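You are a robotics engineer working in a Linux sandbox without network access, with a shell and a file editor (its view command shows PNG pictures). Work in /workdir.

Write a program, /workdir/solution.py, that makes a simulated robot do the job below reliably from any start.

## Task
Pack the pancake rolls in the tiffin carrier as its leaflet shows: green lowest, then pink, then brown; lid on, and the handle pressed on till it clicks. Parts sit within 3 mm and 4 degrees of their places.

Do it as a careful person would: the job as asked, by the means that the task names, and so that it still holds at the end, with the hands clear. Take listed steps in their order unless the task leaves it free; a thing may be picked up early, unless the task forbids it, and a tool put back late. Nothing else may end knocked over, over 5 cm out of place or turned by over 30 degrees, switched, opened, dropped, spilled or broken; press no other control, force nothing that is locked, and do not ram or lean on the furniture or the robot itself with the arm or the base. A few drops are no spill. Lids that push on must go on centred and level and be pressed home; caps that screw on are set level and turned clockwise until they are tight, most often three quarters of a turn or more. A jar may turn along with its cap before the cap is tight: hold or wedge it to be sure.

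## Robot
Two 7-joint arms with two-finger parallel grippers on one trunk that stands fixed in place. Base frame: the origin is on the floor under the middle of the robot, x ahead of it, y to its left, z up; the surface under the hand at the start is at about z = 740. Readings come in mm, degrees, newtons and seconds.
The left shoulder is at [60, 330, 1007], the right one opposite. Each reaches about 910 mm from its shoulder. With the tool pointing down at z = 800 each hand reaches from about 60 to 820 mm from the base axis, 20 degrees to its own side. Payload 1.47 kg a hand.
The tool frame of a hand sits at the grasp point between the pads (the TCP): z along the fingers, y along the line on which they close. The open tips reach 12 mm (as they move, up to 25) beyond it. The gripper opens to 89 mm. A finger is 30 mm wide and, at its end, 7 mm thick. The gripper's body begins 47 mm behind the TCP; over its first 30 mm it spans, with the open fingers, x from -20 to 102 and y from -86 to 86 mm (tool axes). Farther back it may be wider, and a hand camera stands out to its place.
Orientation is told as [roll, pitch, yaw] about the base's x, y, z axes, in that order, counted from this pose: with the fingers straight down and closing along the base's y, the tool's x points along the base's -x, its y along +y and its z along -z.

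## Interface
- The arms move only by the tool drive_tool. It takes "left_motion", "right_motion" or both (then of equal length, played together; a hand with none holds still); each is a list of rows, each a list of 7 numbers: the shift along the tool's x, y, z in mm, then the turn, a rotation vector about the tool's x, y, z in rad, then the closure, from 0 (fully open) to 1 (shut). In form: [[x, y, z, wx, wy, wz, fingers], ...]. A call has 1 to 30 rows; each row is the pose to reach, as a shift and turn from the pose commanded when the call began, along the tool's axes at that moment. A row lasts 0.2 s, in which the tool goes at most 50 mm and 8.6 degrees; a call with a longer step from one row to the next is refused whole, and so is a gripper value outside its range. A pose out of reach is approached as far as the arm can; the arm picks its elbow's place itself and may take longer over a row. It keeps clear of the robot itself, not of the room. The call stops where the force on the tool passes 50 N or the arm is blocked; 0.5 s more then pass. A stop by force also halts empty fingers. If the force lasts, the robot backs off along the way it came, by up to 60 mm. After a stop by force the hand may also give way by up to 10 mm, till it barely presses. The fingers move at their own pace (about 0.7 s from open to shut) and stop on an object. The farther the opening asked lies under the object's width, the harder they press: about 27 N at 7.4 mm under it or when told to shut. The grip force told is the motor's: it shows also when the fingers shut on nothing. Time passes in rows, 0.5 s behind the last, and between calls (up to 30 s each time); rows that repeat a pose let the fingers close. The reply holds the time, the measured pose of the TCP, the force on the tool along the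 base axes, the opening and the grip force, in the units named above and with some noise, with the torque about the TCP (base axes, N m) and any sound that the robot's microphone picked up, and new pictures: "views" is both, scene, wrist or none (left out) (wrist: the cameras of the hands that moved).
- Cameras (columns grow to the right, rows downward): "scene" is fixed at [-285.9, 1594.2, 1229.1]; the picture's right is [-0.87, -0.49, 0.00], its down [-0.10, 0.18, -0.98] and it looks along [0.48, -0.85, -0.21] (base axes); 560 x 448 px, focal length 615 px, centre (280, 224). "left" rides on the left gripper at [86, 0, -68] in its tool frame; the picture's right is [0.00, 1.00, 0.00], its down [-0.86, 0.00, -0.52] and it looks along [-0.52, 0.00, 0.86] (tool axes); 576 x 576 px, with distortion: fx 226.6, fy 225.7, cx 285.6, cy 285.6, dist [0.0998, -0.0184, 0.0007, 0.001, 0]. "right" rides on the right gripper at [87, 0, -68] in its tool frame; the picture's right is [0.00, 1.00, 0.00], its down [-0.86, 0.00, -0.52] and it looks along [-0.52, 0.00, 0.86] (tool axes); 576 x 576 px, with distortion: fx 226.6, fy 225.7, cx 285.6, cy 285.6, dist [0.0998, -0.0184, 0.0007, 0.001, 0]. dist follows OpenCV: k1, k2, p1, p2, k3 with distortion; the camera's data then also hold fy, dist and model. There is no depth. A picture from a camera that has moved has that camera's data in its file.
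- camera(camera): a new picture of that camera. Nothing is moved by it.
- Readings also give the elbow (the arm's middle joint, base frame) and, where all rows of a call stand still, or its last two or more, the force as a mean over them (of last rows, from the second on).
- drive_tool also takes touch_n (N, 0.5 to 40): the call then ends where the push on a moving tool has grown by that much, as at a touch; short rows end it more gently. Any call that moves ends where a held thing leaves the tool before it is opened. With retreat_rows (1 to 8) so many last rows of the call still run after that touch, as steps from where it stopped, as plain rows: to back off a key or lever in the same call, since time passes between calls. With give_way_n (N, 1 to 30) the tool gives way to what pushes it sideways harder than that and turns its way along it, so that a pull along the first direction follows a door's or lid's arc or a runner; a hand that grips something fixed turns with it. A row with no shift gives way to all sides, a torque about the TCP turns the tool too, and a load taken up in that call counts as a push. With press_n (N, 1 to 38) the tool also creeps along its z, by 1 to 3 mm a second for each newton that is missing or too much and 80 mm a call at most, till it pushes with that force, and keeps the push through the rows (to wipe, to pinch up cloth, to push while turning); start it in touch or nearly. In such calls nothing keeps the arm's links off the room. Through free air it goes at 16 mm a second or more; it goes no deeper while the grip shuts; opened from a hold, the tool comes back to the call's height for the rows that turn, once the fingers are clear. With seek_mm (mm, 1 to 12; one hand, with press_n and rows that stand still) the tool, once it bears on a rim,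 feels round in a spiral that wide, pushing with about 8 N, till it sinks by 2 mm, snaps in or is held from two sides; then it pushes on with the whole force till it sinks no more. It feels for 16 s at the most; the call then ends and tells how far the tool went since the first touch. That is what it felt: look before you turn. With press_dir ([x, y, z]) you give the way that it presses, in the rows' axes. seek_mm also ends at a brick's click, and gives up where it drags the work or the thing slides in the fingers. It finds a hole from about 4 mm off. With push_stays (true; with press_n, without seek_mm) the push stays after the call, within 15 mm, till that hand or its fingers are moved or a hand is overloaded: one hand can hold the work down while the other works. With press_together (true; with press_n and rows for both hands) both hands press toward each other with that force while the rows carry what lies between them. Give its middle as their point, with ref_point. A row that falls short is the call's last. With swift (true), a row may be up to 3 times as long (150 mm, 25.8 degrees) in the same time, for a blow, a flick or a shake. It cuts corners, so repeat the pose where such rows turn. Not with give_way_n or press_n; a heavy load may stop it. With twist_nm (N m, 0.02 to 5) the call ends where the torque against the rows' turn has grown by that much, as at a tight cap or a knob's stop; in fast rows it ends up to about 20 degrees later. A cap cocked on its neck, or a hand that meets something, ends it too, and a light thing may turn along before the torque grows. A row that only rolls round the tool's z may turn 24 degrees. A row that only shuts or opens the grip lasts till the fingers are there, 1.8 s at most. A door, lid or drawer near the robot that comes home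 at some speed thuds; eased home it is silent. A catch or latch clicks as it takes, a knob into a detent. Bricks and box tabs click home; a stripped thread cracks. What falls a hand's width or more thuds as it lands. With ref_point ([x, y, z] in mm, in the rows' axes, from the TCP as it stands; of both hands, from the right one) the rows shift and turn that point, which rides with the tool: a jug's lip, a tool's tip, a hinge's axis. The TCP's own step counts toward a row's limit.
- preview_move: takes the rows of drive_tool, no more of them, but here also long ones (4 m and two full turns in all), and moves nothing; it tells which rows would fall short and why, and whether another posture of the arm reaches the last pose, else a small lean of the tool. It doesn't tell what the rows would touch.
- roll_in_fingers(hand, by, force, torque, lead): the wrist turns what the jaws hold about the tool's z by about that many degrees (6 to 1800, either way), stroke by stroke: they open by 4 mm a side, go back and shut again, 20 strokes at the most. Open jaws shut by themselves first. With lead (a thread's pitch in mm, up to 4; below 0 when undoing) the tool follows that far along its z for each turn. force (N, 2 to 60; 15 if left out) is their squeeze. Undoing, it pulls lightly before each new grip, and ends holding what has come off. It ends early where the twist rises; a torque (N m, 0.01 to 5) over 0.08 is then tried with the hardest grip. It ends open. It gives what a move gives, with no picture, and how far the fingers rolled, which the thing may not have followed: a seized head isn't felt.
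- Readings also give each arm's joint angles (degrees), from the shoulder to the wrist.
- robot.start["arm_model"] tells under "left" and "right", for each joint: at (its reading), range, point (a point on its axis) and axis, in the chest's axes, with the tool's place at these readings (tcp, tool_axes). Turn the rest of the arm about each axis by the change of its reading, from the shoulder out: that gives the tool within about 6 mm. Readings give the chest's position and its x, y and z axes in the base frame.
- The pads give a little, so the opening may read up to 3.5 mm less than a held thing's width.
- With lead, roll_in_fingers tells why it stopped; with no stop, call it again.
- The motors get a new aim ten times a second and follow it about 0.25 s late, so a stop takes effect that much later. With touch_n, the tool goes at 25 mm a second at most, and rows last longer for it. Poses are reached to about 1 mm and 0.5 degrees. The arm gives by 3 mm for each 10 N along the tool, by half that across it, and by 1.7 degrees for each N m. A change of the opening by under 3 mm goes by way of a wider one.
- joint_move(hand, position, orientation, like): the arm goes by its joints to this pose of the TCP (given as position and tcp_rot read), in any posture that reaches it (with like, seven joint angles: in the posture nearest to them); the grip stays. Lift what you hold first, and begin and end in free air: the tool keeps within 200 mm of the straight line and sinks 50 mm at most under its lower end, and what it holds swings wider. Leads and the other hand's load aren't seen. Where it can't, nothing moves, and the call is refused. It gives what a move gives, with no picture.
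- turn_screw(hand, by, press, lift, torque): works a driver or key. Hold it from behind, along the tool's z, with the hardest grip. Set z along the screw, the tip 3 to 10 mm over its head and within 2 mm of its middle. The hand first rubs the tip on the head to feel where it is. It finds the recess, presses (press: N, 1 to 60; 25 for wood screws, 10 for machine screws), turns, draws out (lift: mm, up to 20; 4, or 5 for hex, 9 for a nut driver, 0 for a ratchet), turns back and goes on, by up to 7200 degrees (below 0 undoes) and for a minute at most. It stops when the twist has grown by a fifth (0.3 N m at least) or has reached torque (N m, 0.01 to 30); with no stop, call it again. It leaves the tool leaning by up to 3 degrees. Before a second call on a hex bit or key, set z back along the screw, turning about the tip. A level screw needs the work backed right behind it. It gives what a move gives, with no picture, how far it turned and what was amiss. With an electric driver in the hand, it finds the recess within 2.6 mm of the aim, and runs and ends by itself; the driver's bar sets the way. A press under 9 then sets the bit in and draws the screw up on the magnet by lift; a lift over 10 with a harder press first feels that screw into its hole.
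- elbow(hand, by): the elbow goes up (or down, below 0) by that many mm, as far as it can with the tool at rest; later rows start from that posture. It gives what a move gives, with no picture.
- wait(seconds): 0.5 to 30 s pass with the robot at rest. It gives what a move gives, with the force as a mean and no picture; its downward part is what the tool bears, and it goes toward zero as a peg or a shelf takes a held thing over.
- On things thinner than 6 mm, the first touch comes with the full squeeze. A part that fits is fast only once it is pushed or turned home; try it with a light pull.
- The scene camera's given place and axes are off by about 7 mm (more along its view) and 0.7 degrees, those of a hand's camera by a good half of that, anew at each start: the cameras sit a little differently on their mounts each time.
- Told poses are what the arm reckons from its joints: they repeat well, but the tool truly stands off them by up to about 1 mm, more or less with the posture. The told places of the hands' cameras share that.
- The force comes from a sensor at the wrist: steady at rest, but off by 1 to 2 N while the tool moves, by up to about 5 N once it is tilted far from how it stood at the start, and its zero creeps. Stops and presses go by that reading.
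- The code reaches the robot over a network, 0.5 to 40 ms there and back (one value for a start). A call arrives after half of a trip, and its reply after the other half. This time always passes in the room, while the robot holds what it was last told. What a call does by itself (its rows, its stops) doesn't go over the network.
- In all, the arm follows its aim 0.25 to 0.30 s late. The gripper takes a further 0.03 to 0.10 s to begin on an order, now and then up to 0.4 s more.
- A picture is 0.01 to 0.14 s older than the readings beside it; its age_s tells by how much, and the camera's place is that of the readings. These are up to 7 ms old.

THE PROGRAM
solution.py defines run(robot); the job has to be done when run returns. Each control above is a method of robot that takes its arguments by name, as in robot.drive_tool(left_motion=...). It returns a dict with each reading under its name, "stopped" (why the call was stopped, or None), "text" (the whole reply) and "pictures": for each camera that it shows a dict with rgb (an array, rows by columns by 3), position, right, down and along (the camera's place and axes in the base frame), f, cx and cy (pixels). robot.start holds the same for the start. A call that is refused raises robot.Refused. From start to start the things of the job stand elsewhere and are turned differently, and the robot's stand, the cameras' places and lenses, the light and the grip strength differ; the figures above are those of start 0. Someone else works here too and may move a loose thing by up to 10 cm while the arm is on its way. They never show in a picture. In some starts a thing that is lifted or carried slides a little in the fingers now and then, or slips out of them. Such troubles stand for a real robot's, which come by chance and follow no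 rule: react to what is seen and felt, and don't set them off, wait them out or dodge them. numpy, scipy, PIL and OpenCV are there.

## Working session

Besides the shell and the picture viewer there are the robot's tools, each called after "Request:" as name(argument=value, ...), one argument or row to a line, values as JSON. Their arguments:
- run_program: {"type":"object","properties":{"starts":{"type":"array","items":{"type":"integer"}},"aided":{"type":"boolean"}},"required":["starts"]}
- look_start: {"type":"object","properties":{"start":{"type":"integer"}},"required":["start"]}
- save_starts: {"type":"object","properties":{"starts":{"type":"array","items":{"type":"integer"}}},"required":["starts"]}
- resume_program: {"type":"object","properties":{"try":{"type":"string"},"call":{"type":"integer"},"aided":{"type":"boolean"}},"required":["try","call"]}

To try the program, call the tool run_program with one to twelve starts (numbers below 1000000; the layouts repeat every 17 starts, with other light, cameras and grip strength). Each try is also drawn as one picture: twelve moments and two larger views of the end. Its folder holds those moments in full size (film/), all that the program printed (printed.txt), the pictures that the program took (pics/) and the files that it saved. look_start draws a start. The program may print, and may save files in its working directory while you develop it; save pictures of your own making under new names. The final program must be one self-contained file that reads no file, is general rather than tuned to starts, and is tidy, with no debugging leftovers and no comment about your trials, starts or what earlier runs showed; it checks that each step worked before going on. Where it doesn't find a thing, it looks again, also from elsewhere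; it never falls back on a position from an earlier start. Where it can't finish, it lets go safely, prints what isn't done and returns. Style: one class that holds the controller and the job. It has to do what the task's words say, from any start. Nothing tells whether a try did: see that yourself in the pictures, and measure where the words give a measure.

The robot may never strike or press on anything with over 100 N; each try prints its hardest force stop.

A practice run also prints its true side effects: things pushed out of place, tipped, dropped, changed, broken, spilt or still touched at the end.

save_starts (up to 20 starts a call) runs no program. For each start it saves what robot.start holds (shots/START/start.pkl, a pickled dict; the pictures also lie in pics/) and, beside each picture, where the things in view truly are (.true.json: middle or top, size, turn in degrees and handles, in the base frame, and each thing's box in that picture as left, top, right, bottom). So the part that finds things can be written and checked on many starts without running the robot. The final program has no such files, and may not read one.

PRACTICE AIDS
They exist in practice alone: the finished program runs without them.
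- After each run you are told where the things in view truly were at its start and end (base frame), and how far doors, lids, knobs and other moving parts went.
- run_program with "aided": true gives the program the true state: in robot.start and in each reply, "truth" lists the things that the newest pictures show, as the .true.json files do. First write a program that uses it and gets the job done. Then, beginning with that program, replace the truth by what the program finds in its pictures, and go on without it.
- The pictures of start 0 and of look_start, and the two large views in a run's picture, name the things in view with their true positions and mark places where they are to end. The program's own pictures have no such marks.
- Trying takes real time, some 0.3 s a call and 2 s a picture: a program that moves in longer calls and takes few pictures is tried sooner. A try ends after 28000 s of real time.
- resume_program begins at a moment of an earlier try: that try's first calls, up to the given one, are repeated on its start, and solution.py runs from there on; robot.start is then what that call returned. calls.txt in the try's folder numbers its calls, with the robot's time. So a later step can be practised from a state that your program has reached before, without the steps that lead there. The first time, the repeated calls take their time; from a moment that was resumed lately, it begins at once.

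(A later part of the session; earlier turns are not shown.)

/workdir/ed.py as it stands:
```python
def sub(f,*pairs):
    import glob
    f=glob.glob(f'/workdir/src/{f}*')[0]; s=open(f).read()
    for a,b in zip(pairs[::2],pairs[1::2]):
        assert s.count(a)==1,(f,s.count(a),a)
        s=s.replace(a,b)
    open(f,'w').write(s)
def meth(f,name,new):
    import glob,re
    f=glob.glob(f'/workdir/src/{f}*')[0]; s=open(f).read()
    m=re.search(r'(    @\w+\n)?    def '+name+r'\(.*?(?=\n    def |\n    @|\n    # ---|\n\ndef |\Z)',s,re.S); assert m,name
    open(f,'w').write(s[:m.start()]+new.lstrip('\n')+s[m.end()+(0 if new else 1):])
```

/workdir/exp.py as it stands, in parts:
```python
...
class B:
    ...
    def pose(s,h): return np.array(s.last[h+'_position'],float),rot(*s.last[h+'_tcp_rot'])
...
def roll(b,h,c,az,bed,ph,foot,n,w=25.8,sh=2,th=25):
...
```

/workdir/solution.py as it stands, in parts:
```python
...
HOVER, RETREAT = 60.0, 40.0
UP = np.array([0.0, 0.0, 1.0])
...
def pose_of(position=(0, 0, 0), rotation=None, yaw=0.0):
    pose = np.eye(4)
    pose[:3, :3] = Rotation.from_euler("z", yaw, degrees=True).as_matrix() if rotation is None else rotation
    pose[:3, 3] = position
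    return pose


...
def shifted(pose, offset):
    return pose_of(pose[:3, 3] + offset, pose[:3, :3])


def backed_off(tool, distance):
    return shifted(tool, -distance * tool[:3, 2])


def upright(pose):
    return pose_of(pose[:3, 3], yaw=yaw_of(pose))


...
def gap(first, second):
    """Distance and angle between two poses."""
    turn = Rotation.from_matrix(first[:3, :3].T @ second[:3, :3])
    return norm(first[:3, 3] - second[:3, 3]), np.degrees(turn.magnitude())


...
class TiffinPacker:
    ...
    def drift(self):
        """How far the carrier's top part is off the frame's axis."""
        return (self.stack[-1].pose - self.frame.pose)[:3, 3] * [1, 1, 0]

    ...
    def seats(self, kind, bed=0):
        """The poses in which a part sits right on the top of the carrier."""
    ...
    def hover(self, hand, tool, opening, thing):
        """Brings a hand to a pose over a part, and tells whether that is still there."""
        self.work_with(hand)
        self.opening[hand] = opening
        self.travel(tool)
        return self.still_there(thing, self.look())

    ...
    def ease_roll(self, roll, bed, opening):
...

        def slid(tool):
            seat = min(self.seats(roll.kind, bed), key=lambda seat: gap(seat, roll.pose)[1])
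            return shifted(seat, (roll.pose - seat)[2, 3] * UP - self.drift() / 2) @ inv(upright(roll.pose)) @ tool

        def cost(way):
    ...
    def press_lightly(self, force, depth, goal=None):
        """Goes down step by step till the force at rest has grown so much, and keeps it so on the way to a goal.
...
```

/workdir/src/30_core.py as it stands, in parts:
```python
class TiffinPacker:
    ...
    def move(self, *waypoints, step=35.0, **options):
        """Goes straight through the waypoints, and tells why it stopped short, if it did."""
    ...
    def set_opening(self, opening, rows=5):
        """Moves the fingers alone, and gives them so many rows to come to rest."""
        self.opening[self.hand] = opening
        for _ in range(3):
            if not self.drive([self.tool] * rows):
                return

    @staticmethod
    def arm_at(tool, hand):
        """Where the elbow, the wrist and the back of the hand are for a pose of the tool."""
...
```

```bash
cd /workdir && cat src/10_head.py src/20_parts.py src/70_handle.py
```

```text
"""Packs pancake rolls into a tiffin carrier with two arms and their hand cameras.

The leaflet's order is kept: tin, three green rolls, tin, three pink, tin, three brown, lid, handle.
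Lengths are in mm, angles in degrees, forces in N, and poses are 4 x 4 matrices in the base frame.
"""
import itertools
from contextlib import suppress
from functools import lru_cache, partial
from types import SimpleNamespace

import cv2
import numpy as np
from numpy.linalg import inv, norm
from scipy.optimize import least_squares
from scipy.spatial.transform import Rotation

# The robot.
SIDE = {"left": 1, "right": -1}
SHOULDER = {hand: np.array([60.0, 330.0 * side, 1007.0]) for hand, side in SIDE.items()}
PARKED = {hand: np.array([340.0, 360.0 * side, 1047.0]) for hand, side in SIDE.items()}
OTHER = {"left": "right", "right": "left"}
FINGERS_DOWN = np.diag([-1.0, 1.0, -1.0])
FULL_OPENING = 89.0
CAMERA_IN_TOOL = np.array([86.0, 0.0, -68.0])
UPPER_ARM, FOREARM, WRIST_OFFSET, HAND_LENGTH = 298.0, 351.0, 76.0, 247.0
ELBOW_SWING = 33.0
HOVER, RETREAT = 60.0, 40.0
UP = np.array([0.0, 0.0, 1.0])

# The room, counted from the table's far right corner.
TABLE_Z = 740.0
WALL_GAP = 8.0
SHELF_DEPTH, SHELF_HEIGHT = 180.0, 485.0

# The parts. A part's x axis is its long one. Its origin is under its middle, but a roll's is in its middle.
TRAY_FLOOR = 4.0
BASE_HEIGHT = 5.0
POST_RADIUS = 80.8
POST_HEIGHT = 180.0
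TIN_HEIGHT = 45.0
TIN_FLOOR = 4.0
LUG_HEIGHT = 33.5
BEDS, BED_PITCH = (-1, 1, 0), 42.0
ROLL_MIDDLE = 12.0
TOUCHING_OPENING = 26.5
ASTRIDE_OPENINGS = (21, 18)
LID_PLUG = 7.0
GRIP_HEIGHT = 58.5
SOCKET_DEPTH = 18.0
LEAFLET_LEAN = 24.0
OVER_POSTS = TABLE_Z + POST_HEIGHT + 12
LAYERS = ("green", "pink", "brown")
DRIFT_ALLOWED = {"tin": 1.4, "lid": 2.2}

# How far a believed pose may be off, along and about a part's own axes.
RESTING = (8, 8, 1, 0.3, 0.3, 8)
LOOSE = (4, 4, 3, 3, 3, 4)
FALLEN = (8, 8, 10, 10, 10, 8)
ROLLED = (8, 8, 10, 0.5, 12, 8)
PINCHED = (4, 0.5, 2, 0.3, 0.3, 0.2)

# How many pixels to either side of an outline its edges are sought, round by round.
SEARCH = (12, 8, 5, 3, 2, 2)
WIDE_SEARCH = (18, 12, 8, 5, 3, 2)

# The places of the table that are searched.
MAP_STEP = 2.5
MAP = np.stack(np.mgrid[180:1150:MAP_STEP, -750:700:MAP_STEP, 0:1][..., 0], axis=-1)


def pose_of(position=(0, 0, 0), rotation=None, yaw=0.0):
    pose = np.eye(4)
    pose[:3, :3] = Rotation.from_euler("z", yaw, degrees=True).as_matrix() if rotation is None else rotation
    pose[:3, 3] = position
    return pose


def nudge(vector):
    """The pose made of a shift and a rotation vector."""
    return pose_of(vector[:3], Rotation.from_rotvec(vector[3:], degrees=True).as_matrix())


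def shifted(pose, offset):
    return pose_of(pose[:3, 3] + offset, pose[:3, :3])


def backed_off(tool, distance):
    return shifted(tool, -distance * tool[:3, 2])


def upright(pose):
    return pose_of(pose[:3, 3], yaw=yaw_of(pose))


def among(thing, things):
    return any(thing is other for other in things)


def apply(pose, points):
    return np.asarray(points, float) @ pose[:3, :3].T + pose[:3, 3]


def unit(vectors):
    return vectors / np.maximum(norm(vectors, axis=-1, keepdims=True), 1e-9)


def wrap(angle, period=360.0):
    return (angle + period / 2) % period - period / 2


def bearing(vector):
    return np.degrees(np.arctan2(vector[1], vector[0]))


def angle_between(first, second):
    return np.degrees(np.arccos(np.clip(unit(first) @ unit(second), -1, 1)))


def yaw_of(pose):
    return bearing(pose[:, 0])


def tilt_of(pose):
    return angle_between(pose[:3, 2], UP)


def gap(first, second):
    """Distance and angle between two poses."""
    turn = Rotation.from_matrix(first[:3, :3].T @ second[:3, :3])
    return norm(first[:3, 3] - second[:3, 3]), np.degrees(turn.magnitude())


def attitude(azimuth, lean=0.0, tilt=0.0):
    """Tool axes with the camera toward the azimuth, the hand leant to the left of it and tilted away from it."""
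    return Rotation.from_euler("ZXY", [azimuth + 180, lean, tilt], degrees=True).as_matrix() @ FINGERS_DOWN


def ring(radius, z, count=72):
    angles = np.linspace(0, 2 * np.pi, count, endpoint=False)
    return np.c_[radius * np.cos(angles), radius * np.sin(angles), np.full(count, z)]


def block(*values):
    """All combinations of the values, one in each row."""
    return np.array(list(itertools.product(*values)), float)


def fingertip(opening):
    """How far the fingertips reach beyond the TCP."""
    return np.sqrt(55.0 ** 2 - (opening / 2 - 9) ** 2) - 29.8


@lru_cache(maxsize=None)
def hand_shape(opening):
    """Points on each convex piece of a hand, in the tool frame. A piece joins two sections (x, x, y, y, z)."""
    y, tip = opening / 2, fingertip(opening)
    finger = [((-13, 13, y, y + 6.5, tip), (-15.5, 15.5, y, y + 7, tip - 3), 5),
              ((-15.5, 15.5, y, y + 7, tip - 3), (-15.5, 15.5, y, y + 7, tip - 40), 7),
              ((-9, 9, y + 7, y + 13.5, tip - 11), (-9, 9, y + 7, y + 13.5, tip - 45), 7),
              ((-15, 15, y + 3, y + 17.5, tip - 42), (-15, 15, 13, 28, -70), 9),
              ((-6, 6, y + 10, y + 18, tip - 49), (-6, 6, y + 20, y + 51, tip - 69), 9),
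              ((-6, 6, y + 20, y + 51, tip - 69), (-6, 6, 40, 55, -80), 13)]
    body = [((-24, 28, -52, 52, -52), (-37, 37, -48, 48, -150), 14),
            ((-58, -35, -17, 17, -82), (-58, -35, -17, 17, -120), 14),
            ((72, 104, -14, 14, -66), (72, 108, -14, 14, -100), 14),
            ((70, 82, -6, 6, -88), (35, 45, -6, 6, -127), 14),
            ((-40, 40, -50, 50, -150), (-48, 48, -48, 48, -295), 18)]

    def surface(first, last, step):
        first, last = np.array(first, float), np.array(last, float)
        extent = np.maximum(first[[1, 3]] - first[[0, 2]], last[[1, 3]] - last[[0, 2]])
        grid = block(*(np.linspace(0, 1, int(size / step) + 2) for size in (*extent, abs(last - first).max())))
        u, v, w = grid[((grid == 0) | (grid == 1)).any(axis=1)].T
        x0, x1, y0, y1, z = (first + np.outer(w, last - first)).T
        return np.c_[x0 + u * (x1 - x0), y0 + v * (y1 - y0), z]

    fingers = [surface(*piece) * [1, side, 1] for piece in finger for side in (1, -1)]
    return SimpleNamespace(fingers=fingers, points=np.vstack(fingers + [surface(*piece) for piece in body]))


def project(view, points):
    """Pixels of base-frame points. Those outside the lens's field land off the picture."""
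    local = (np.asarray(points, float) - view.camera[:3, 3]) @ view.camera[:3, :3]
    flat = local[..., :2] / np.maximum(local[..., 2:], 1e-6)
    flat = flat / np.maximum(norm(flat, axis=-1, keepdims=True) / 2.0, 1.0)
    x, y = flat[..., 0], flat[..., 1]
    k1, k2, p1, p2, k3 = view.distortion
    r2 = x * x + y * y
    radial = 1 + r2 * (k1 + r2 * (k2 + r2 * k3))
    bent = np.stack([x * radial + 2 * p1 * x * y + p2 * (r2 + 2 * x * x),
                     y * radial + 2 * p2 * x * y + p1 * (r2 + 2 * y * y)], axis=-1)
    return bent * view.lens[[0, 1], [0, 1]] + view.lens[:2, 2]


def sight_lines(view, pixels):
    """Directions of pixels in the camera's own axes."""
    pixels = np.asarray(pixels, float).reshape(-1, 1, 2)
    flat = cv2.undistortPointsIter(pixels, view.lens, view.distortion, None, None, (3, 30, 1e-4)).reshape(-1, 2)
    return unit(np.c_[flat, np.ones(len(flat))])


def on_level(view, pixels, z):
    """The points at height z that the pixels show."""
    lines, eye = sight_lines(view, pixels) @ view.camera[:3, :3].T, view.camera[:3, 3]
    return eye + lines * (z - eye[2]) / np.minimum(lines[:, 2:], -0.02)


def sample(image, pixels):
    """Image values at pixels, and zero outside of it."""
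    grid = np.asarray(pixels, np.float32).reshape(len(pixels), -1, 2)
    return cv2.remap(image, grid, None, cv2.INTER_LINEAR).reshape(pixels.shape[:-1] + image.shape[2:])


def in_picture(view, points):
    """Which base-frame points lie in a view and beside the hand."""
    return sample(view.free, project(view, points)) > 0.99


def blur(image, sigma):
    return cv2.GaussianBlur(image, (0, 0), sigma)


def sureness(contrast):
    """From 0 to 1, how surely a contrast is an edge rather than grain."""
    return contrast ** 2 / (contrast ** 2 + 0.07 ** 2)


def lathe(*profile):
    return np.vstack([ring(radius, z, 48) for radius, z in profile])


def roll_skin():
    section = ring(1, 0, 32)[:, :2]
    section = np.sign(section) * abs(section) ** 0.86 * [13.0, 12.3]
    profile = ((27.4, 1.0), (33.0, 0.9), (35.7, 0.7), (37.0, 0.4))
    return np.vstack([np.c_[np.full(32, end * x), section * scale] for x, scale in profile for end in (1, -1)])


def both(points, colour="", thickness=0.0):
    """An outline and its twin across the middle of the part."""
    return [(np.multiply(points, [side, side, 1]), colour, thickness) for side in (1, -1)]


def part(patch, solids, outlines, count=1, stance=(0, 0, 0, 0, 0, 0), falls=(), openings=None):
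    """The model of a kind of part.

    patch: colour, height and size (or diameter) of what shows best from above.
    solids: spans of |x|, |y| and z (or of radius and z) and the rounding of the blocks that it is made of.
    outlines: points, colour and thickness of the convex pieces whose edges show in pictures.
    stance: its pose at rest, from the floor under the patch.
    falls: other poses in which it may lie after a fall.
    openings: of the fingers, to go round it, to hold it, as they then read, and to let it go.
    """
    skin = np.vstack([points for points, _, _ in outlines])
    radius = max(norm([xs[1], ys[1] if ys else 0, zs[1]]) for xs, ys, zs, _ in solids)
    corners = np.vstack([block((-xs[1], xs[1]), (-(ys or xs)[1], (ys or xs)[1]), zs) for xs, ys, zs, _ in solids])
    return SimpleNamespace(patch=patch, solids=solids, outlines=outlines, count=count, openings=openings, skin=skin,
                           radius=radius, corners=corners, stance=nudge(stance), falls=[nudge(fall) for fall in falls])


def tray(length, width, colour):
    x, y = length / 2, width / 2
    return part(patch=(colour, 8, (length, width)),
                solids=[((-x, x), (-y, y), (-20, TRAY_FLOOR), 0), ((x - 8, x), (-y, y), (0, 12), 2),
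                        ((-x, x), (y - 8, y), (0, 12), 2)],
                outlines=[(block((-x, x), (-y, y), [11]), colour, 0)])


WOODEN_GRIP = lathe((8.3, -44.7), (10.3, -42.6), (10.3, 42.6), (8.3, 44.7))[:, ::-1] + GRIP_HEIGHT * UP
PROPPED = [(0, 0, 17, *tilt) for tilt in ring(14, 0, 6)]

PARTS = {
    "red tray": tray(360, 350, "red"),
    "white tray": tray(320, 310, "grey"),
    "frame": part(
        patch=("grey", BASE_HEIGHT, (140,)),
        solids=[((-70, 70), None, (0, BASE_HEIGHT), 0), ((79, 82.6), (-8, 8), (0, POST_HEIGHT), 0)],
        outlines=[(ring(70.5, BASE_HEIGHT), "grey", 0), *both(block((70, 82.5), (-8, 8), [4]), "grey"),
                  *both(np.vstack([block((79.5, 82.4), (-8, 8), (0, 172)), block((80, 82), (-3, 3), [POST_HEIGHT])]))]),
    "leaflet": part(
        patch=("grey", 5, (420, 40)), stance=(0, -15, 0, -LEAFLET_LEAN, 0, 0),
        solids=[((-210, 210), (-6, 6), (0, 297), 0)],
        outlines=[(block(x, [-6], z), "", 0) for x, z in (((-210, 210), [0]), ([-210], (0, 120)), ([210], (0, 120)))]),
    "tin": part(
        count=3, patch=("leaf", TIN_FLOOR + 3, (126,)), falls=PROPPED, openings=(24, 0, 6, 16),
        solids=[((-68, 68), None, (0, TIN_FLOOR), 0), ((68.4, 71.4), None, (0, TIN_HEIGHT), 1),
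                ((70, 87), (10.5, 13.2), (LUG_HEIGHT, 41), 0), ((84.2, 87), (-13.2, 13.2), (LUG_HEIGHT, 41), 0),
                ((16.5, 25.5), (-51, 51), (1, 12), 4.4)],
        outlines=[(ring(70.1, 43.8), "dark", 1.2), (ring(70.1, 43.8), "light", -1.2),
                  (ring(65.2, TIN_FLOOR), "leaf", 0),
                  *both(block((70.5, 87), (-13.2, 13.2), [41])), *both(block((70.8, 84.4), (-10.6, 10.6), [41]))]),
    "lid": part(
        patch=("black", 30, (25,)), falls=PROPPED, openings=(45, 0, 25, 40),
        solids=[((-73.5, 73.5), None, (4, 11), 3), ((-12, 12), None, (0, 36), 2)],
        outlines=[(ring(71.8, 11.5), "light", 0), (ring(72, 9), "dark", 1.3),
                  (lathe((12, 21.5), (12, 35), (10.5, 36)), "dark", 0)]),
    "handle": part(
        patch=("brown", GRIP_HEIGHT, (90, 20)), openings=(42, 0, 20.5, 38),
        falls=[(0, 0, 13, 93, 0, 0), (0, 0, 13, -93, 0, 0)],
        solids=[((-45, 45), (-10, 10), (48.5, 68.5), 9), ((74.7, 86.3), (-12.3, 12.3), (0, 22), 0),
                ((40, 62), (-3, 3), (54, 61.5), 3), ((65, 73), (-3, 3), (44, 52), 3), ((76, 84), (-3, 3), (20, 42), 3)],
        outlines=[(WOODEN_GRIP, "brown", 0), *both([[57.5, 0, GRIP_HEIGHT], [81, 0, 37.4]], thickness=3.1),
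                  *both(block((74.8, 86), (-12.2, 12.2), (0, 22)))]),
    **{colour: part(
        count=3, patch=(colour, 14, (75, 28)), stance=(0, 0, ROLL_MIDDLE, 0, 0, 0), openings=(36, 24.4, 24.8, 29.2),
        solids=[((-37.5, 37.5), (-13.5, 13.5), (-12, 12), 11)],
        outlines=[(roll_skin(), colour, 0)]) for colour in LAYERS},
}

# Strokes of the shut fingertips in a roll's frame: the places and attitudes at which they may start, how far they rise
# after feeling the floor, and their way. One pushes a roll along. The other grazes its top, to turn it till it lies
# flat.
PUSHING = SimpleNamespace(
    starts=block((-57, -63), [0], [14], (0, 90, 180, 270), (0, 15, -15, 30, -30), (-15, 0, 20, 40)),
    rise=0, way=(50, 0, 0))
FLATTENING = SimpleNamespace(
    starts=block([0], [-36], [0], (90, 270), (0, 25, -25), [0]),
    rise=2 * ROLL_MIDDLE + 1, way=(0, 76, 0))

# Spans of log(red / green), log(blue / green) and log(brightness), counted from the table's own.
COLOURS = {
    "table": ((-0.14, 0.09), (-0.16, 0.09), (-1.6, 1)),
    "grey": ((0.11, 0.33), (0.0, 0.3), (-0.9, 2)),
    "black": ((-0.2, 0.35), (0.05, 0.5), (-5, -0.9)),
    "red": ((0.8, 2), (-0.3, 0.2), (-2.5, 1)),
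    "leaf": ((-0.9, -0.03), (-0.9, -0.16), (-2.8, -0.2)),
    "green": ((-0.7, 0.1), (-2, -0.4), (-2, 1)),
    "pink": ((0.42, 1.2), (0.18, 0.6), (-1.6, 1)),
    "brown": ((0.33, 0.9), (-0.5, 0.14), (-2.6, 0.5)),
}


def distance_to(thing, points):
    """Signed distances from base-frame points to a part."""
    x, y, z = np.moveaxis((points - thing.pose[:3, 3]) @ thing.pose[:3, :3], -1, 0)
    nearest = np.inf
    for xs, ys, zs, rounding in PARTS[thing.kind].solids:
        spans = ((abs(x), xs), (abs(y), ys), (z, zs)) if ys else ((np.hypot(x, y), xs), (z, zs))
        beyond = np.array([np.maximum(low - value, value - high) + rounding for value, (low, high) in spans])
        nearest = np.minimum(nearest, norm(beyond.clip(0), axis=0) + beyond.max(axis=0).clip(None, 0) - rounding)
    return nearest


def silhouette(points, eye, spacing):
    """Points along the outline of a convex piece as an eye sees it, with tangents and outward normals."""
    ahead = unit(points.mean(axis=0) - eye)
    right = unit(np.cross(ahead, [0.6, 0.8, 0.01]))
    flat = (points - eye) @ np.c_[right, np.cross(ahead, right)] / ((points - eye) @ ahead).clip(1)[:, None]
< truncated lines 349-352 >
... spacing)
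    index = np.searchsorted(ends, along)
    tangents = unit(sides[index])
    outline = corners[index] + sides[index] - tangents * (ends[index] - along)[:, None]
    return outline, tangents, unit(np.cross(tangents, outline - eye))


@lru_cache(maxsize=None)
def grips(kind, cramped=False):
    """The ways to hold a part: the tool's pose in the part's frame, and how awkward that is."""
    def grip(point, azimuth, lean, tilt, depth, penalty=0.0):
        axes = attitude(azimuth, lean, tilt)
        return (pose_of(point + axes[:, 2] * (depth - fingertip(PARTS[kind].openings[2])), axes),
                ((tilt - 14) / 28) ** 2 + (lean / 22) ** 2 + penalty)

    def roll_grip(azimuth, lean, tilt, shallow=0, off_middle=0):
        """The fingertips stay just off the floor, and what they cover of the roll's axis is centred."""
        depth = min(3.0, 11.5 - shallow - abs(lean) * 0.36 - abs(tilt) * 0.22)
        covered = np.clip(depth / np.tan(np.radians(abs(tilt) + 0.1)), -8, 15.5)
        ahead = (np.sign(tilt) * (15.5 - covered) / 2 + off_middle) * np.cos(np.radians(azimuth))
        return grip([ahead, 0, 0], azimuth, lean, tilt, depth, (shallow / 5) ** 2 + abs(off_middle) / 10)

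    if kind == "tin":
        return [grip([0, 69.5 * side, TIN_HEIGHT - 12], azimuth, 0, tilt, 12, 0.3 * (tilt < 10))
                for side, azimuth, tilt in block((1, -1), (0, 180), (-12, -4, 4, 19, 28, 35))]
    if kind == "lid":
        return [grip(27 * UP, azimuth, 0, tilt, 7 - tilt / 8)
                for azimuth, tilt in block(range(0, 360, 20), (5, 15, 25, 35, 45))]
    if kind == "handle":
        leans = [*range(-40, 41, 10), *((-110, -95, -80, 80, 95, 110) if cramped else ())]
        return [grip(GRIP_HEIGHT * UP, azimuth, lean, tilt, 12 if abs(lean) < 45 else 2.5)
                for azimuth, lean, tilt in block((0, 180), leans, range(-15, 36, 10))]
    if cramped:
        ways = block((0, 180), range(-20, 21, 5), range(-24, 49, 12), (0, 3.5, 7), (-12, 0, 12))
        return [roll_grip(*way) for way in ways if abs(way[1]) * 0.36 + way[3] < 11]
    leans, tilts = (-18, -15, -7, 0, 7, 15, 18), (-22, -10, 0, 10, 19, 25, 31, 37)
    return [roll_grip(*way) for way in block((0, 180), leans, tilts)]

    # ---------------------------------------------------------------- choosing grips

    def seats(self, kind, bed=0):
        """The poses in which a part sits right on the top of the carrier."""
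        top = self.stack[-1].pose
        if kind in LAYERS:
            return [top @ pose_of([BED_PITCH * bed, 0, TIN_FLOOR + ROLL_MIDDLE], yaw=yaw) for yaw in (90, -90)]
        if kind == "lid":
            return [top @ pose_of((TIN_HEIGHT - LID_PLUG) * UP, yaw=yaw) for yaw in range(0, 360, 45)]
        height = POST_HEIGHT - SOCKET_DEPTH if kind == "handle" else BASE_HEIGHT + TIN_HEIGHT * (len(self.stack) - 1)
        return [upright(self.frame.pose) @ pose_of(height * UP, yaw=yaw) for yaw in (0, 180)]

    def way_down(self, kind, seat):
        """A part's pose before it goes down to its seat, and where it is let go."""
        inward = (self.stack[-1].pose[:3, 3] - seat[:3, 3]) * [1, 1, 0]
        if not self.in_carrier(seat):
            return shifted(seat, 50 * UP), shifted(seat, 2 * UP)
        if kind in LAYERS:
            return shifted(seat, 50 * UP + 0.28 * inward), shifted(seat, 10 * UP + 0.043 * inward)
        return shifted(seat, (self.frame.pose[2, 3] + POST_HEIGHT + 14 - seat[2, 3]) * UP), seat

    def difficulty(self, hand, tools, opening, thing, room_wanted):
        """How tight and how strained it is for a hand to pass these poses; infinite if it cannot."""
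        strain = max(self.strain(tool, hand) for tool in tools)
        if strain > 1:
            return np.inf
        points = self.hand_points(tools, hand, opening)
        points[:, 2] += (self.floor_under(tools[0][:3, 3]) + 5 - points[:, 2]).clip(0, 8)
        room = self.room_for(points, thing)
        return np.inf if room < 0.1 else strain ** 2 + 4 * np.exp(-room / room_wanted)

    def repeats(self, hand, tool):
        """How often a hand has already gone for about this pose."""
        return sum(norm((tool - tried)[:3, 3]) < 25 and gap(tool, tried)[1] < 20 for tried in self.attempts[hand])

    def taking(self, thing, hand, grip):
        """The difficulty of taking a part. It grows with each earlier attempt of the same sort."""
        tool = thing.pose @ grip
        tools = [tool, backed_off(tool, 20), backed_off(tool, HOVER), shifted(tool, HOVER * UP)]
        return 2 * self.repeats(hand, tool) + self.difficulty(hand, tools, self.opening_for(thing), thing, 2.0)

    def opening_for(self, thing):
        """How wide the fingers go round a part: only just wide enough where it lies in the carrier."""
        return PARTS[thing.kind].openings[3 if self.in_carrier(thing.pose) else 0]

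    def in_carrier(self, pose):
        return norm((pose - self.frame.pose)[:2, 3]) < POST_RADIUS - 15

    def setting(self, thing, hand, grip, seat):
        """The difficulty of setting a part on a seat."""
        above, down = (pose @ grip for pose in self.way_down(thing.kind, seat))
        tools = [down, shifted(down, (above - down)[:3, 3] / 3), above, backed_off(down, RETREAT)]
        return self.difficulty(hand, tools, np.mean(PARTS[thing.kind].openings[2:]), thing, 1.5)

    def takes(self, thing, cramped=False):
        """The cost, hand and grip of each way to take a part, the easiest first."""
        ways = itertools.product(SIDE, grips(thing.kind, cramped or self.in_carrier(thing.pose)))
        return sorted([(awkward + self.taking(thing, hand, grip), hand, grip) for hand, (grip, awkward) in ways],
                      key=lambda take: take[0])

    def best_grip(self, thing, seats, cramped=False):
        """The cost, hand and grip of the easiest way to take a part to one of the seats."""
        best = (np.inf, None, None)
        for cost, hand, grip in self.takes(thing, cramped):
            if cost >= best[0]:
                break
            cost += min(self.setting(thing, hand, grip, seat) for seat in seats)
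            if cost < best[0]:
                best = (cost, hand, grip)
        return best

    def free_seats(self, thing):
        """Poses for a part on the roomiest spots of the table, the best first."""
        def room(points):
            return np.min([distance_to(other, points) - 30 * (other is self.frame) for other in self.others(thing)], 0)

        bands = [block(range(370, 601, 10), range(y, y + 121, 10), [TABLE_Z]) for y in (-190, -60, 70)]
        scores = [room(band + 9 * UP).clip(None, 110) - norm(band[:, :2] - [470, 0], axis=1) / 8 for band in bands]
        places = [bands[index][scores[index].argmax()] for index in np.argsort(-np.max(scores, axis=1))]
        model = PARTS[thing.kind]
        stances = [model.stance] + [fall for fall in model.falls if tilt_of(fall) > 45]
        seats = [pose_of(place, yaw=yaw_of(self.frame.pose) + yaw) @ stance
                 for stance in stances for place in places for yaw in (90, -90, 45, -45, 135, -135, 0, 180)]
        return [seat for seat in seats if room(apply(seat, model.skin)).min() > 10] or seats[:8]

    # ---------------------------------------------------------------- taking and setting down

    def pick_up(self, thing, hand, grip, errand):
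        """Takes a part, after a last look at it from right above. The errand is what is to be done with it."""
        self.work_with(hand)
        self.opening[hand] = self.opening_for(thing)
        self.attempts[hand].append(thing.pose @ grip)
        self.travel(backed_off(thing.pose @ grip, HOVER))
        believed, above, view = thing.pose, self.tool, self.look()
        seen = self.recognise(thing, [view], RESTING, WIDE_SEARCH, enough=0.45)
        missing = self.missing_near(thing, view) if seen else [thing]
        for other in missing:
            self.search(other)
        if missing or max(gap(believed, thing.pose)) > 10:
            raise RuntimeError(f"something has been moved at the {thing.kind}")
        self.settle(thing)
        tool = thing.pose @ grip
        if self.move(backed_off(tool, 35), tool, step=5, touch_n=3) and gap(self.tool, tool)[0] > 3:
            short = (self.tool - tool)[2, 3]
            if short > 3 or self.move(shifted(tool, (short + 0.5) * UP), step=2, touch_n=3):
                self.move(above)
                raise RuntimeError(f"the fingers met something beside the {thing.kind}")
        if not self.close_on(thing):
            self.move(above)
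            self.search(thing)
            raise RuntimeError(f"the fingers missed the {thing.kind}")
        self.load, self.in_hand, self.errands = thing, inv(grip), [errand] * 3
        self.carry(self.way_down(thing.kind, thing.pose)[0], step=12)

    def close_on(self, thing):
        """Tells whether the fingers get hold of a part. A soft roll is first touched, then pinched just enough."""
        soft = thing.kind in LAYERS
        if soft:
            self.set_opening(TOUCHING_OPENING, rows=7)
        for narrower in (0, 1, 2) if soft else (0,):
            self.set_opening(PARTS[thing.kind].openings[1] - narrower, rows=8 if soft else 5)
            if self.holds(thing, force=0.75 - 0.2 * narrower):
                return True
        self.set_opening(self.opening_for(thing))
        return False

    def carry(self, *poses, **options):
        """Moves the load straight through poses of its own, and tells why it stopped short, if it did."""
        return self.move(*(pose @ inv(self.in_hand) for pose in poses), **options)

    def lower(self, pose, beyond, force):
        """Lowers the load to a pose and slowly a little beyond. Gives how far over the pose it comes to rest."""
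        if not self.carry(shifted(pose, 8 * UP), step=5, touch_n=4):
            self.carry(shifted(pose, -beyond * UP), step=1.5, touch_n=force)
        return self.load.pose[2, 3] - pose[2, 3]

    def let_go(self, seat):
        """Opens the fingers just enough, and draws them back along themselves."""
        load, self.load = self.load, None
        load.pose = seat
        self.set_opening(PARTS[load.kind].openings[3])
        self.move(backed_off(self.tool, RETREAT), step=10)

    def put_aside(self):
        """Sets the load down on a free spot of the table, in the handiest pose to which there is a way."""
        self.check_load(self.look())
        seats, grip = self.free_seats(self.load), inv(self.in_hand)
        costs = [self.setting(self.load, self.hand, grip, seat) + rank / 6 for rank, seat in enumerate(seats)]
        for rank in np.argsort(costs)[:np.isfinite(costs).sum()]:
            with suppress(RuntimeError):
                self.travel(self.way_down(self.load.kind, seats[rank])[0] @ grip)
                self.lower(seats[rank], beyond=0 if self.load.kind in LAYERS else 3, force=2)
                self.let_go(seats[rank])
                return
        raise RuntimeError(f"there is no room for the {self.load.kind}")

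    def bring_over(self, bed=0):
        """Brings the load over its seat, looks at both once more, and gives the seat."""
        def chosen_seat():
            cost = partial(self.setting, self.load, self.hand, inv(self.in_hand))
            seat = min(self.seats(kind, bed), key=cost)
            if cost(seat) == np.inf:
                self.errands.clear()
                raise RuntimeError(f"the {kind} needs another grip")
            return seat

        kind = self.load.kind
        self.check_load(self.look())
        views = self.locate_carrier((chosen_seat() @ inv(self.in_hand))[:3, :3])
        planned = chosen_seat()
        self.travel(self.way_down(kind, planned)[0] @ inv(self.in_hand))
        view = self.look()
        self.check_load(view)
        if not (self.still_there(self.stack[-1], view) and self.follow_carrier([view, *views])):
            raise RuntimeError("the carrier has been moved")
        return min(self.seats(kind, bed), key=lambda seat: gap(seat, planned)[1])

    def leave_on_carrier(self, seat):
        self.unchecked = self.load
        self.stack.append(self.load)
        self.let_go(seat)

    def lay_roll(self, bed):
        """Lowers a roll into a bed as far as the fingers fit."""
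        seat = self.bring_over(bed)
        above, down = self.way_down(self.load.kind, seat)
        fingers = apply(down @ inv(self.in_hand), hand_shape(round(PARTS[self.load.kind].openings[3])).points)
        fingers = fingers[fingers[:, 2] < seat[2, 3] + 11]
        sink = next((sink for sink in np.arange(9.5, 0, -0.5)
                     if distance_to(self.stack[-1], fingers - sink * UP).min(initial=9) > 0.4), 0)
        down = shifted(down, -sink * UP)
        if self.carry(above, down, step=4, touch_n=2) and gap(self.load.pose, down)[0] > 4:
            self.carry(above, step=10)
            raise RuntimeError("the roll met something on its way into the tin")
        self.let_go(seat)

    def thread_tin(self):
        """Lowers a tin with its lugs over the posts. Where a lug lands on a post, it tries beside that."""
        seat = self.bring_over()
        above = self.way_down("tin", seat)[0]
        tips = shifted(seat, (self.frame.pose[2, 3] + POST_HEIGHT - LUG_HEIGHT - seat[2, 3]) * UP)
        self.carry(above, step=5)
        for slide in (0, 1.5, -1.5, 3, -3):
            if self.lower(tips @ pose_of([slide, 0, 0]), beyond=20, force=3) < -17:
                break
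            self.carry(shifted(self.load.pose, 8 * UP), step=5)
        if self.load.pose[2, 3] > tips[2, 3] - 17 or self.lower(seat @ pose_of([slide, 0, 0]), beyond=3, force=3) > 8:
            self.carry(above, step=10, touch_n=8)
            raise RuntimeError("the tin did not go down the posts")
        self.leave_on_carrier(seat)

    def set_lid(self):
        seat = self.bring_over()
        above = self.way_down("lid", seat)[0]
        self.carry(above, step=5)
        if self.lower(seat, beyond=5, force=6) > 3:
            self.carry(above, step=10)
            raise RuntimeError("the lid did not go home")
        self.leave_on_carrier(seat)

    def press_handle(self):
        """Feels the handle's sockets onto the posts, presses till they click, and tries them with a light pull."""
        seat = self.bring_over()
        above = self.way_down("handle", seat)[0]
        self.sounds.clear()
        self.carry(above, step=5)
        if self.lower(shifted(seat, SOCKET_DEPTH * UP), beyond=8, force=3) > -4:
            self.drive([self.tool] * 5, press_n=8, press_dir=(-self.tool[2, :3]).tolist(), seek_mm=5)
        self.carry(shifted(self.load.pose, (seat[2, 3] - 8 - self.load.pose[2, 3]) * UP), step=1, touch_n=14)
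        fast = self.carry(shifted(self.load.pose, 28 * UP), step=1, touch_n=3)
        if not fast or self.load.pose[2, 3] > seat[2, 3] + (5 if self.sounds else 1):
            raise RuntimeError("the handle did not click")
        self.leave_on_carrier(seat)
```

```bash
cd /workdir && python - <<'E'
from ed import *
sub('75','''        def slid(tool):
            seat = min(self.seats(roll.kind, bed), key=lambda seat: gap(seat, roll.pose)[1])
            return shifted(seat, (roll.pose - seat)[2, 3] * UP - self.drift() / 2) @ inv(upright(roll.pose)) @ tool
''','''        def slid(tool, share=1.0):
            seat = min(self.seats(roll.kind, bed), key=lambda seat: gap(seat, roll.pose)[1])
            shift = ((seat - roll.pose)[:3, 3] - self.drift() / 2) * [share, share, 0]
            return pose_of(roll.pose[:3, 3] + shift, seat[:3, :3]) @ inv(upright(roll.pose)) @ tool
''',
'''        for _ in range(3):
            if not self.hover(hand, backed_off(tool, HOVER), opening, roll):
                raise RuntimeError("the carrier has been moved")
            if not self.move(tool, step=3, touch_n=2.5) and self.press_lightly(force=1.8, depth=11, goal=slid(tool)):
                tool = slid(tool)
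''','''        for share in (1.0, 0.7, 0.7):
            if not self.hover(hand, backed_off(tool, HOVER), opening, roll):
                raise RuntimeError("the carrier has been moved")
            goal = slid(tool, share)
            if not self.move(tool, step=3, touch_n=2.5) and self.press_lightly(force=1.8, depth=11, goal=goal):
                tool = goal
''')
E
cat src/*.py dev.py > solution.py && python -m py_compile solution.py && python -m pyflakes solution.py 2>&1 | head; cat dev.py; cat src/30_core.py
```

```text
python3.13: No module named pyflakes
# ---- development hooks
import pickle, time, traceback, builtins, os
np.set_printoptions(precision=1, suppress=True, linewidth=200)
_N={'carrier frame':'frame','enamel tin':'tin','enamel lid':'lid','carrier handle':'handle','green pancake roll':'green','pink pancake roll':'pink','brown pancake roll':'brown'}
_LOG=open('log.txt','w'); _REC=[]; _SUM=[]
def _log(*a): print(*a,file=_LOG,flush=True)
class _Robot:
    def __init__(s,r): s.r=r; s.start=r.start; s.Refused=r.Refused; s.n=0; s.truth=[]; s.ey=0; s.t=0
    def __getattr__(s,name):
        def call(**k):
            s.n+=1; d=getattr(s.r,name)(**k); s.t=d.get('time',s.t)
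            if name=='camera': s.truth=d.get('truth') or []; return d
            h=k.get('hand') or ('left' if 'left_motion' in k else 'right'); s.ey=min(s.ey,d['right_elbow'][1]) if s.n>5 else 0
            ex=[l[:110] for l in d['text'].splitlines() if not l.startswith(('left_','right_','left joints','right joints','chest','time','truth'))]
            _log('     #%d t%.0f %s %s'%(s.n,s.t,name[:5],h[0]),len(k.get(h+'_motion',[])),{a:b for a,b in k.items() if 'motion' not in a and a!='hand'} or '',np.array(d[h+'_position']),np.array(d[h+'_tcp_rot']),'F',np.array(d[h+'_ft_force']),'w',d[h+'_grip_width'],d[h+'_grip_force'],'J',np.array(d[h+'_joint angles']).astype(int),ex or '')
            return d
        return call
def _err(p,th):
    c=[t for t in p.robot.truth if _N.get(t['name'])==th.kind]
    if not c or th.pose is None: return ''
    mid=apply(th.pose,[0,0,{'tin':22.5,'lid':18,'handle':34.3,'frame':90}.get(th.kind,0)])
    t=min(c,key=lambda t:norm(t['centre']-mid))
    return 'err %s yaw %.1f tilt %.1f/%s'%(mid-t['centre'],0 if th.kind=='lid' else wrap(yaw_of(th.pose)-t['yaw'],180),tilt_of(th.pose),t['tilt'])
def _state(p):
    T=p.robot.truth; f=[t for t in T if t['name']=='carrier frame']
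    if not f: return ''
    F=pose_of([*f[0]['centre'][:2],0],yaw=f[0]['yaw'])
    return 'frame %s %d '%(f[0]['centre'][:2],f[0]['yaw'])+' '.join('%s(%.1f,%.1f,%d|%d,%d)'%(_N[t['name']][:2],*apply(inv(F),t['centre']),0 if 'lid' in t['name'] else wrap(t['yaw']-f[0]['yaw'],90),t['tilt']) for t in sorted(T,key=lambda t:t['centre'][2]) if t['name'] in _N and t is not f[0] and norm(apply(inv(F),t['centre'])[:2])<75)
class Dev(TiffinPacker):
    def look(p):
        v=super().look(); v.n=p.robot.n
        _REC.append(dict(view=SimpleNamespace(**{k:x for k,x in vars(v).items() if k not in('rgb','free')}),truth=p.robot.truth,things=[(t.kind,t.pose) for t in p.things],load=next((i for i,t in enumerate(p.things) if t is p.load),None),mount=p.mount,colour=p.table_colour,corner=p.corner))
        _log('   #%d LOOK'%v.n,_state(p)); return v
    def fit(p,th,views,*a,**k):
        b=th.pose; r=super().fit(th,views,*a,**k)
        if p.quiet is not None: p.quiet.append(float(r)); return r
        _log('   fit',th.kind,[v.n for v in views],'sup %.2f'%r,th.pose[:3,3],'%.1f'%yaw_of(th.pose),'moved %.1f %.1f'%gap(b,th.pose),_err(p,th) if views[0].n==_REC[-1]['view'].n else ''); return r
    def still_there(p,th,v):
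        p.quiet=[]; r=super().still_there(th,v); q=p.quiet; p.quiet=None
        if q and (not r or max(q)<.5): _log('   still_there',th.kind,r,np.round(q,2).tolist())
        return r
    quiet=None
    def centre_log(p): _log('   drift',apply(inv(p.frame.pose),p.stack[-1].pose[:3,3]))
    def follow_carrier(p,views):
        r=super().follow_carrier(views); p.centre_log(); return r
    def misfit(p,th,seats):
        r=super().misfit(th,seats)
        if r<5: _log('   misfit',th.kind,'%.2f'%r,apply(inv(p.stack[-1].pose),th.pose[:3,3]))
        return r
def _trace(name):
    f=getattr(TiffinPacker,name)
    def g(p,*a,**k):
        _log('>',name,*[getattr(x,'kind',x if isinstance(x,(str,int,float)) else '') for x in a],p.coordinates(a[0].pose@a[2]) if name=='pick_up' else '')
        try: return f(p,*a,**k)
        except Exception as e:
            if not hasattr(e,'seen'): e.seen=1; _log('!!',name,repr(e)); _SUM.append('#%d %s'%(p.robot.n,str(e)[:70]))
            raise
    setattr(Dev,name,g)
for _n in 'survey complete add_part add_rolls pick_up search locate_carrier check_load put_aside lay_roll thread_tin set_lid press_handle let_go move_aside ease_roll lay_flat stroke centre_top'.split():
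    if hasattr(TiffinPacker,_n): _trace(_n)
def run(robot):
    p=Dev(_Robot(robot)); t0=time.process_time()
    try:
        p.pack()
        if 'extra' in globals(): extra(p)
    except Exception: _log(traceback.format_exc()); print(traceback.format_exc()[-600:])
    p.robot.camera(camera='scene'); _log('END',_state(p),_SUM,'calls',p.robot.n,'pics',len(_REC),'t',p.robot.t,'cpu %.0f'%(time.process_time()-t0),'elbow',p.robot.ey)
    pickle.dump(_REC,open('rec.pkl','wb'))


class TiffinPacker:
    """The controller of both arms and the packing job.

    One hand works at a time while the other is parked. An attempt that goes wrong raises RuntimeError and is made anew.
    """

    def __init__(self, robot):
        self.robot = robot
        self.state = robot.start
        self.hand = "left"
        self.opening = {hand: FULL_OPENING for hand in SIDE}
        self.mount = {hand: np.eye(4) for hand in SIDE}
        self.table_colour = {}
        self.on_table = np.zeros(MAP.shape[:2], bool)
        self.corner = MAP[-1, 0] + TABLE_Z * UP
        self.things = [SimpleNamespace(kind=kind, pose=None) for kind in PARTS for _ in range(PARTS[kind].count)]
        self.frame = self.of_kind("frame")[0]
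        self.stack = [self.frame]
        self.packed_rolls = []
        self.load = None
        self.in_hand = np.eye(4)
        self.errands = []
        self.unchecked = None
        self.attempts = {hand: [] for hand in SIDE}
        self.eased = []
        self.tumbled = []
        self.sounds = []

    def of_kind(self, kind):
        return [thing for thing in self.things if thing.kind == kind]

    def others(self, *these):
        """The parts whose places are known, but for these."""
        return [thing for thing in self.things if thing.pose is not None and not among(thing, these)]

    # ---------------------------------------------------------------- moving

    @property
    def tool(self):
        """The measured pose of the working hand."""
        turn = Rotation.from_euler("xyz", self.reading("tcp_rot"), degrees=True)
        return pose_of(self.reading("position"), turn.as_matrix() @ FINGERS_DOWN)

    def reading(self, name):
        return self.state[f"{self.hand}_{name}"]

    def drive(self, poses, **options):
        """Plays one row for each pose, and tells why the call stopped, if it did."""
        back, closure = inv(self.tool), 1 - self.opening[self.hand] / FULL_OPENING
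        steps = [back @ pose for pose in poses]
        rows = [np.r_[step[:3, 3], Rotation.from_matrix(step[:3, :3]).as_rotvec(), closure].tolist() for step in steps]
        self.state = self.robot.drive_tool(**{f"{self.hand}_motion": rows}, **options)
        self.sounds += [line for line in self.state["text"].splitlines() if line.startswith("heard")]
        if self.load:
            self.load.pose = self.tool @ self.in_hand
        return self.state["stopped"]

    def coordinates(self, pose):
        """Position and attitude angles, with the azimuth counted so that the wrist never crosses its end stop."""
        azimuth, lean, tilt = Rotation.from_matrix(pose[:3, :3] @ FINGERS_DOWN).as_euler("ZXY", degrees=True)
        ahead = bearing(pose[:3, 3] - SHOULDER[self.hand]) + 15 * SIDE[self.hand]
        return np.r_[pose[:3, 3], ahead + wrap(azimuth - 180 - ahead), lean, tilt]

    def between(self, waypoints, step):
        """Poses along straight legs, a row apart."""
        poses = []
        for start, end in zip(waypoints, waypoints[1:]):
            start, end = self.coordinates(start), self.coordinates(end)
            change = abs(end - start)
            count = int(np.ceil(max(norm(change[:3]) / step, (change[3] + norm(change[4:])) / 7.5)))
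            poses += [pose_of(at[:3], attitude(*at[3:])) for at in np.linspace(start, end, count + 1)[1:]]
        return poses

    def move(self, *waypoints, step=35.0, **options):
        """Goes straight through the waypoints, and tells why it stopped short, if it did."""
        poses = self.between([self.tool, *waypoints], step) + [waypoints[-1]]
        while poses:
            count = self.mind_elbow(poses[:30]) if step > 20 else 30
            stopped = self.drive(poses[:count], **options)
            if stopped and "left the tool" in stopped and not self.load:
                return self.move(*waypoints, step=step, **options)
            if stopped:
                return stopped
            poses = poses[count:]
        return None

    def links(self, joints):
        """A point on each joint's axis, the axes and the tool's pose, for joint angles of the working arm."""
        model, points, axes = self.robot.start["arm_model"][self.hand], [], []
        link = pose_of(self.robot.start["chest position"])
        for angle, point, axis in zip(np.subtract(joints, model["at"]), model["point"], model["axis"]):
            points.append(apply(link, point))
            axes.append(link[:3, :3] @ axis)
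            turn = Rotation.from_rotvec(np.multiply(axis, angle), degrees=True).as_matrix()
            link = link @ pose_of(point - turn @ point, turn)
        return np.array(points), np.array(axes), link @ pose_of(model["tcp"], np.transpose(model["tool_axes"]))

    def swing(self, joints):
        """How far the elbow is swung inward, and how far it has to rise to get nearer to its usual swing."""
        shoulder, _, _, elbow, wrist, _, _ = self.links(joints)[0]
        inward = unit(np.cross(wrist - shoulder, UP))
        upward = unit(np.cross(inward, wrist - shoulder))
        offset = [(elbow - shoulder) @ upward, (elbow - shoulder) @ inward * SIDE[self.hand]]
        wanted = np.radians(ELBOW_SWING) if offset[1] > 0 else 0.0
        return bearing(offset), (norm(offset) * np.cos(wanted) - offset[0]) * upward[2]

    def mind_elbow(self, poses):
        """Keeps the elbow inward, off the side wall. Tells through how many of the poses it will stay there."""
        swing, rise = self.swing(self.reading("joint angles"))
        if abs(swing - ELBOW_SWING) > 10 and abs(rise) > 5:
            self.state = self.robot.elbow(hand=self.hand, by=float(rise))
        joints = np.array(self.reading("joint angles"), float)
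        allowed = max(18.0, abs(self.swing(joints)[0] - ELBOW_SWING) + 4)
        for count, pose in enumerate(poses):
            points, axes, tool = self.links(joints)
            miss = np.r_[(pose - tool)[:3, 3], Rotation.from_matrix(pose[:3, :3] @ tool[:3, :3].T).as_rotvec()]
            jacobian = np.c_[np.cross(axes, tool[:3, 3] - points), axes].T
            joints += np.degrees(np.linalg.pinv(jacobian) @ miss)
            if abs(self.swing(joints)[0] - ELBOW_SWING) > allowed:
                return max(count, 1)
        return len(poses)

    def set_opening(self, opening, rows=5):
        """Moves the fingers alone, and gives them so many rows to come to rest."""
        self.opening[self.hand] = opening
        for _ in range(3):
            if not self.drive([self.tool] * rows):
                return

    @staticmethod
    def arm_at(tool, hand):
        """Where the elbow, the wrist and the back of the hand are for a pose of the tool."""
        axis, shoulder, swing = tool[:3, 2], SHOULDER[hand], np.radians(ELBOW_SWING * SIDE[hand])
        back, elbow = tool[:3, 3] - HAND_LENGTH * axis, shoulder + [50, -120 * SIDE[hand], 120]
        for _ in range(2):
            wrist = back - WRIST_OFFSET * unit(back - elbow - axis * ((back - elbow) @ axis))
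            span, out = norm(wrist - shoulder), unit(wrist - shoulder)
            bend = np.arccos(np.clip((UPPER_ARM ** 2 + span ** 2 - FOREARM ** 2) / (2 * UPPER_ARM * span), -1, 1))
            aside = unit(np.cos(swing) * (UP - out * out[2]) + np.sin(swing) * np.array([out[1], -out[0], 0]))
            elbow = shoulder + UPPER_ARM * (np.cos(bend) * out + np.sin(bend) * aside)
        return elbow, wrist, back

    def strain(self, tool, hand):
        """How hard a pose is for an arm while the other is parked: zero when easy, and one at the limit."""
        elbow, wrist, back = self.arm_at(tool, hand)
        span, forearm = norm(wrist - SHOULDER[hand]), wrist - elbow
        twist = angle_between(back - wrist, tool[:3, 0])
        kink = np.degrees(np.arctan2(unit(back - wrist) @ forearm, tool[:3, 2] @ forearm))
        roll = angle_between(np.cross(forearm, tool[:3, 2]), np.cross(forearm, -UP))
        apart = norm((np.array([tool[:3, 3], back]) - PARKED[OTHER[hand]] - [30, 0, 0])[:, :2], axis=1).min()
        return max(0.0, (span - 590) / 50, (330 - span) / 70, (twist - 100) / 50, (40 - kink) / 25, (roll - 80) / 30,
                   (105 - tilt_of(tool)) / 10, (320 - apart) / 100)

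    def room_for(self, points, *ignored):
        """The least distance from points to the table, the walls, the shelf and the parts, up to 40 mm."""
        x, y, z = (points - self.corner).T
        shelf = np.hypot((-SHELF_DEPTH - x).clip(0), (SHELF_HEIGHT - z).clip(0))
        least = min(40.0, z.min(), WALL_GAP - x.max(), WALL_GAP + y.min(), shelf.min() - 10)
        for thing in self.others(*ignored):
            corners = apply(thing.pose, PARTS[thing.kind].corners)
            low, high = corners.min(axis=0) - abs(least), corners.max(axis=0) + abs(least)
            near = points[points[:, 2] < high[2]]
            near = near[((near > low) & (near < high)).all(axis=1)]
            if len(near):
                least = min(least, distance_to(thing, near).min())
        return least

    def hand_points(self, tools, hand, opening, stride=1):
        """Points on the hand and under the forearm, at each of the poses."""
        points = []
        for tool in tools:
            elbow, wrist, _ = self.arm_at(tool, hand)
            forearm = np.linspace(wrist, elbow, 8)[:, None] + 55 * np.vstack([np.eye(3), -np.eye(3)])
            points += [apply(tool, hand_shape(round(opening)).points[::stride]), forearm.reshape(-1, 3)]
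        return np.vstack(points)

    def free_room(self, tools):
        """The room that the working hand and its load have at these poses; negative if one is out of reach."""
        strain = max(self.strain(tool, self.hand) for tool in tools)
        if strain > 1.2:
            return -100 * strain
        opening = max(self.opening[self.hand], self.reading("grip_width"))
        load = [apply(tool @ self.in_hand, PARTS[self.load.kind].skin[::2]) for tool in tools] if self.load else []
        return self.room_for(np.vstack([self.hand_points(tools, self.hand, opening, 3), *load]), self.load)

    def headroom(self, tool):
        """How far the hand and its load are above the posts at a pose."""
        points = [hand_shape(round(self.opening[self.hand])).points]
        points += [apply(self.in_hand, PARTS[self.load.kind].skin)] if self.load else []
        return apply(tool, np.vstack(points))[:, 2].min() - OVER_POSTS

    def arches(self, start, goal):
        """Ways over the posts, the shortest first. In the later ones the hand points straight down while it turns."""
        def raised(pose, extra, pull):
            inward = unit((SHOULDER[self.hand] - pose[:3, 3]) * [1, 1, 0])
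            return shifted(pose, max(extra - self.headroom(pose), 0) * UP + pull * inward)

        def plumb(pose):
            return pose_of(pose[:3, 3], attitude(self.coordinates(pose)[3]))

        for outset, arrival in (([start], [goal]), ([start, plumb(start)], [plumb(goal), goal])):
            for extra, first, second in sorted(block((0, 40), (0, 40, 80), (0, 40, 80)), key=sum):
                yield ([raised(pose, extra, first) for pose in outset]
                       + [raised(pose, extra, second) for pose in arrival])

    def travel(self, goal):
        """Goes to a pose by an arch over the posts, wherever they may stand by now, and feels its way down."""
        start, best, most = self.tool, None, -np.inf
        wanted = min(15.0, self.free_room([start]) - 2, self.free_room([goal]) - 2)
        for arch in self.arches(start, goal):
            room = self.free_room(self.between([start, *arch, goal], 25) + [goal])
            if room > most + 1:
                best, most = arch, room
            if room >= wanted:
                break
        if most < min(wanted, 1.0):
            raise RuntimeError("the hand has no clear way")
        if self.headroom(goal) > -5:
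            stopped = self.move(*best, goal)
        else:
            stopped = self.move(*best) or self.move(goal, step=25, touch_n=3)
        if stopped or gap(self.tool, goal)[0] > 8:
            raise RuntimeError("the hand was stopped on its way")

    def park(self):
        self.travel(pose_of(PARKED[self.hand], attitude(0)))

    def work_with(self, hand):
        if hand != self.hand:
            self.park()
            self.hand = hand

    def unwind(self):
        """Brings the arm by its joints into a posture with the elbow inward and the camera in front."""
        self.state = self.robot.joint_move(hand=self.hand, position=[540, 240 * SIDE[self.hand], TABLE_Z + 340],
                                           orientation=[0, 0, 180], like=[-91, -16, 92, 97, 16, 82, 0])
        self.park()
```

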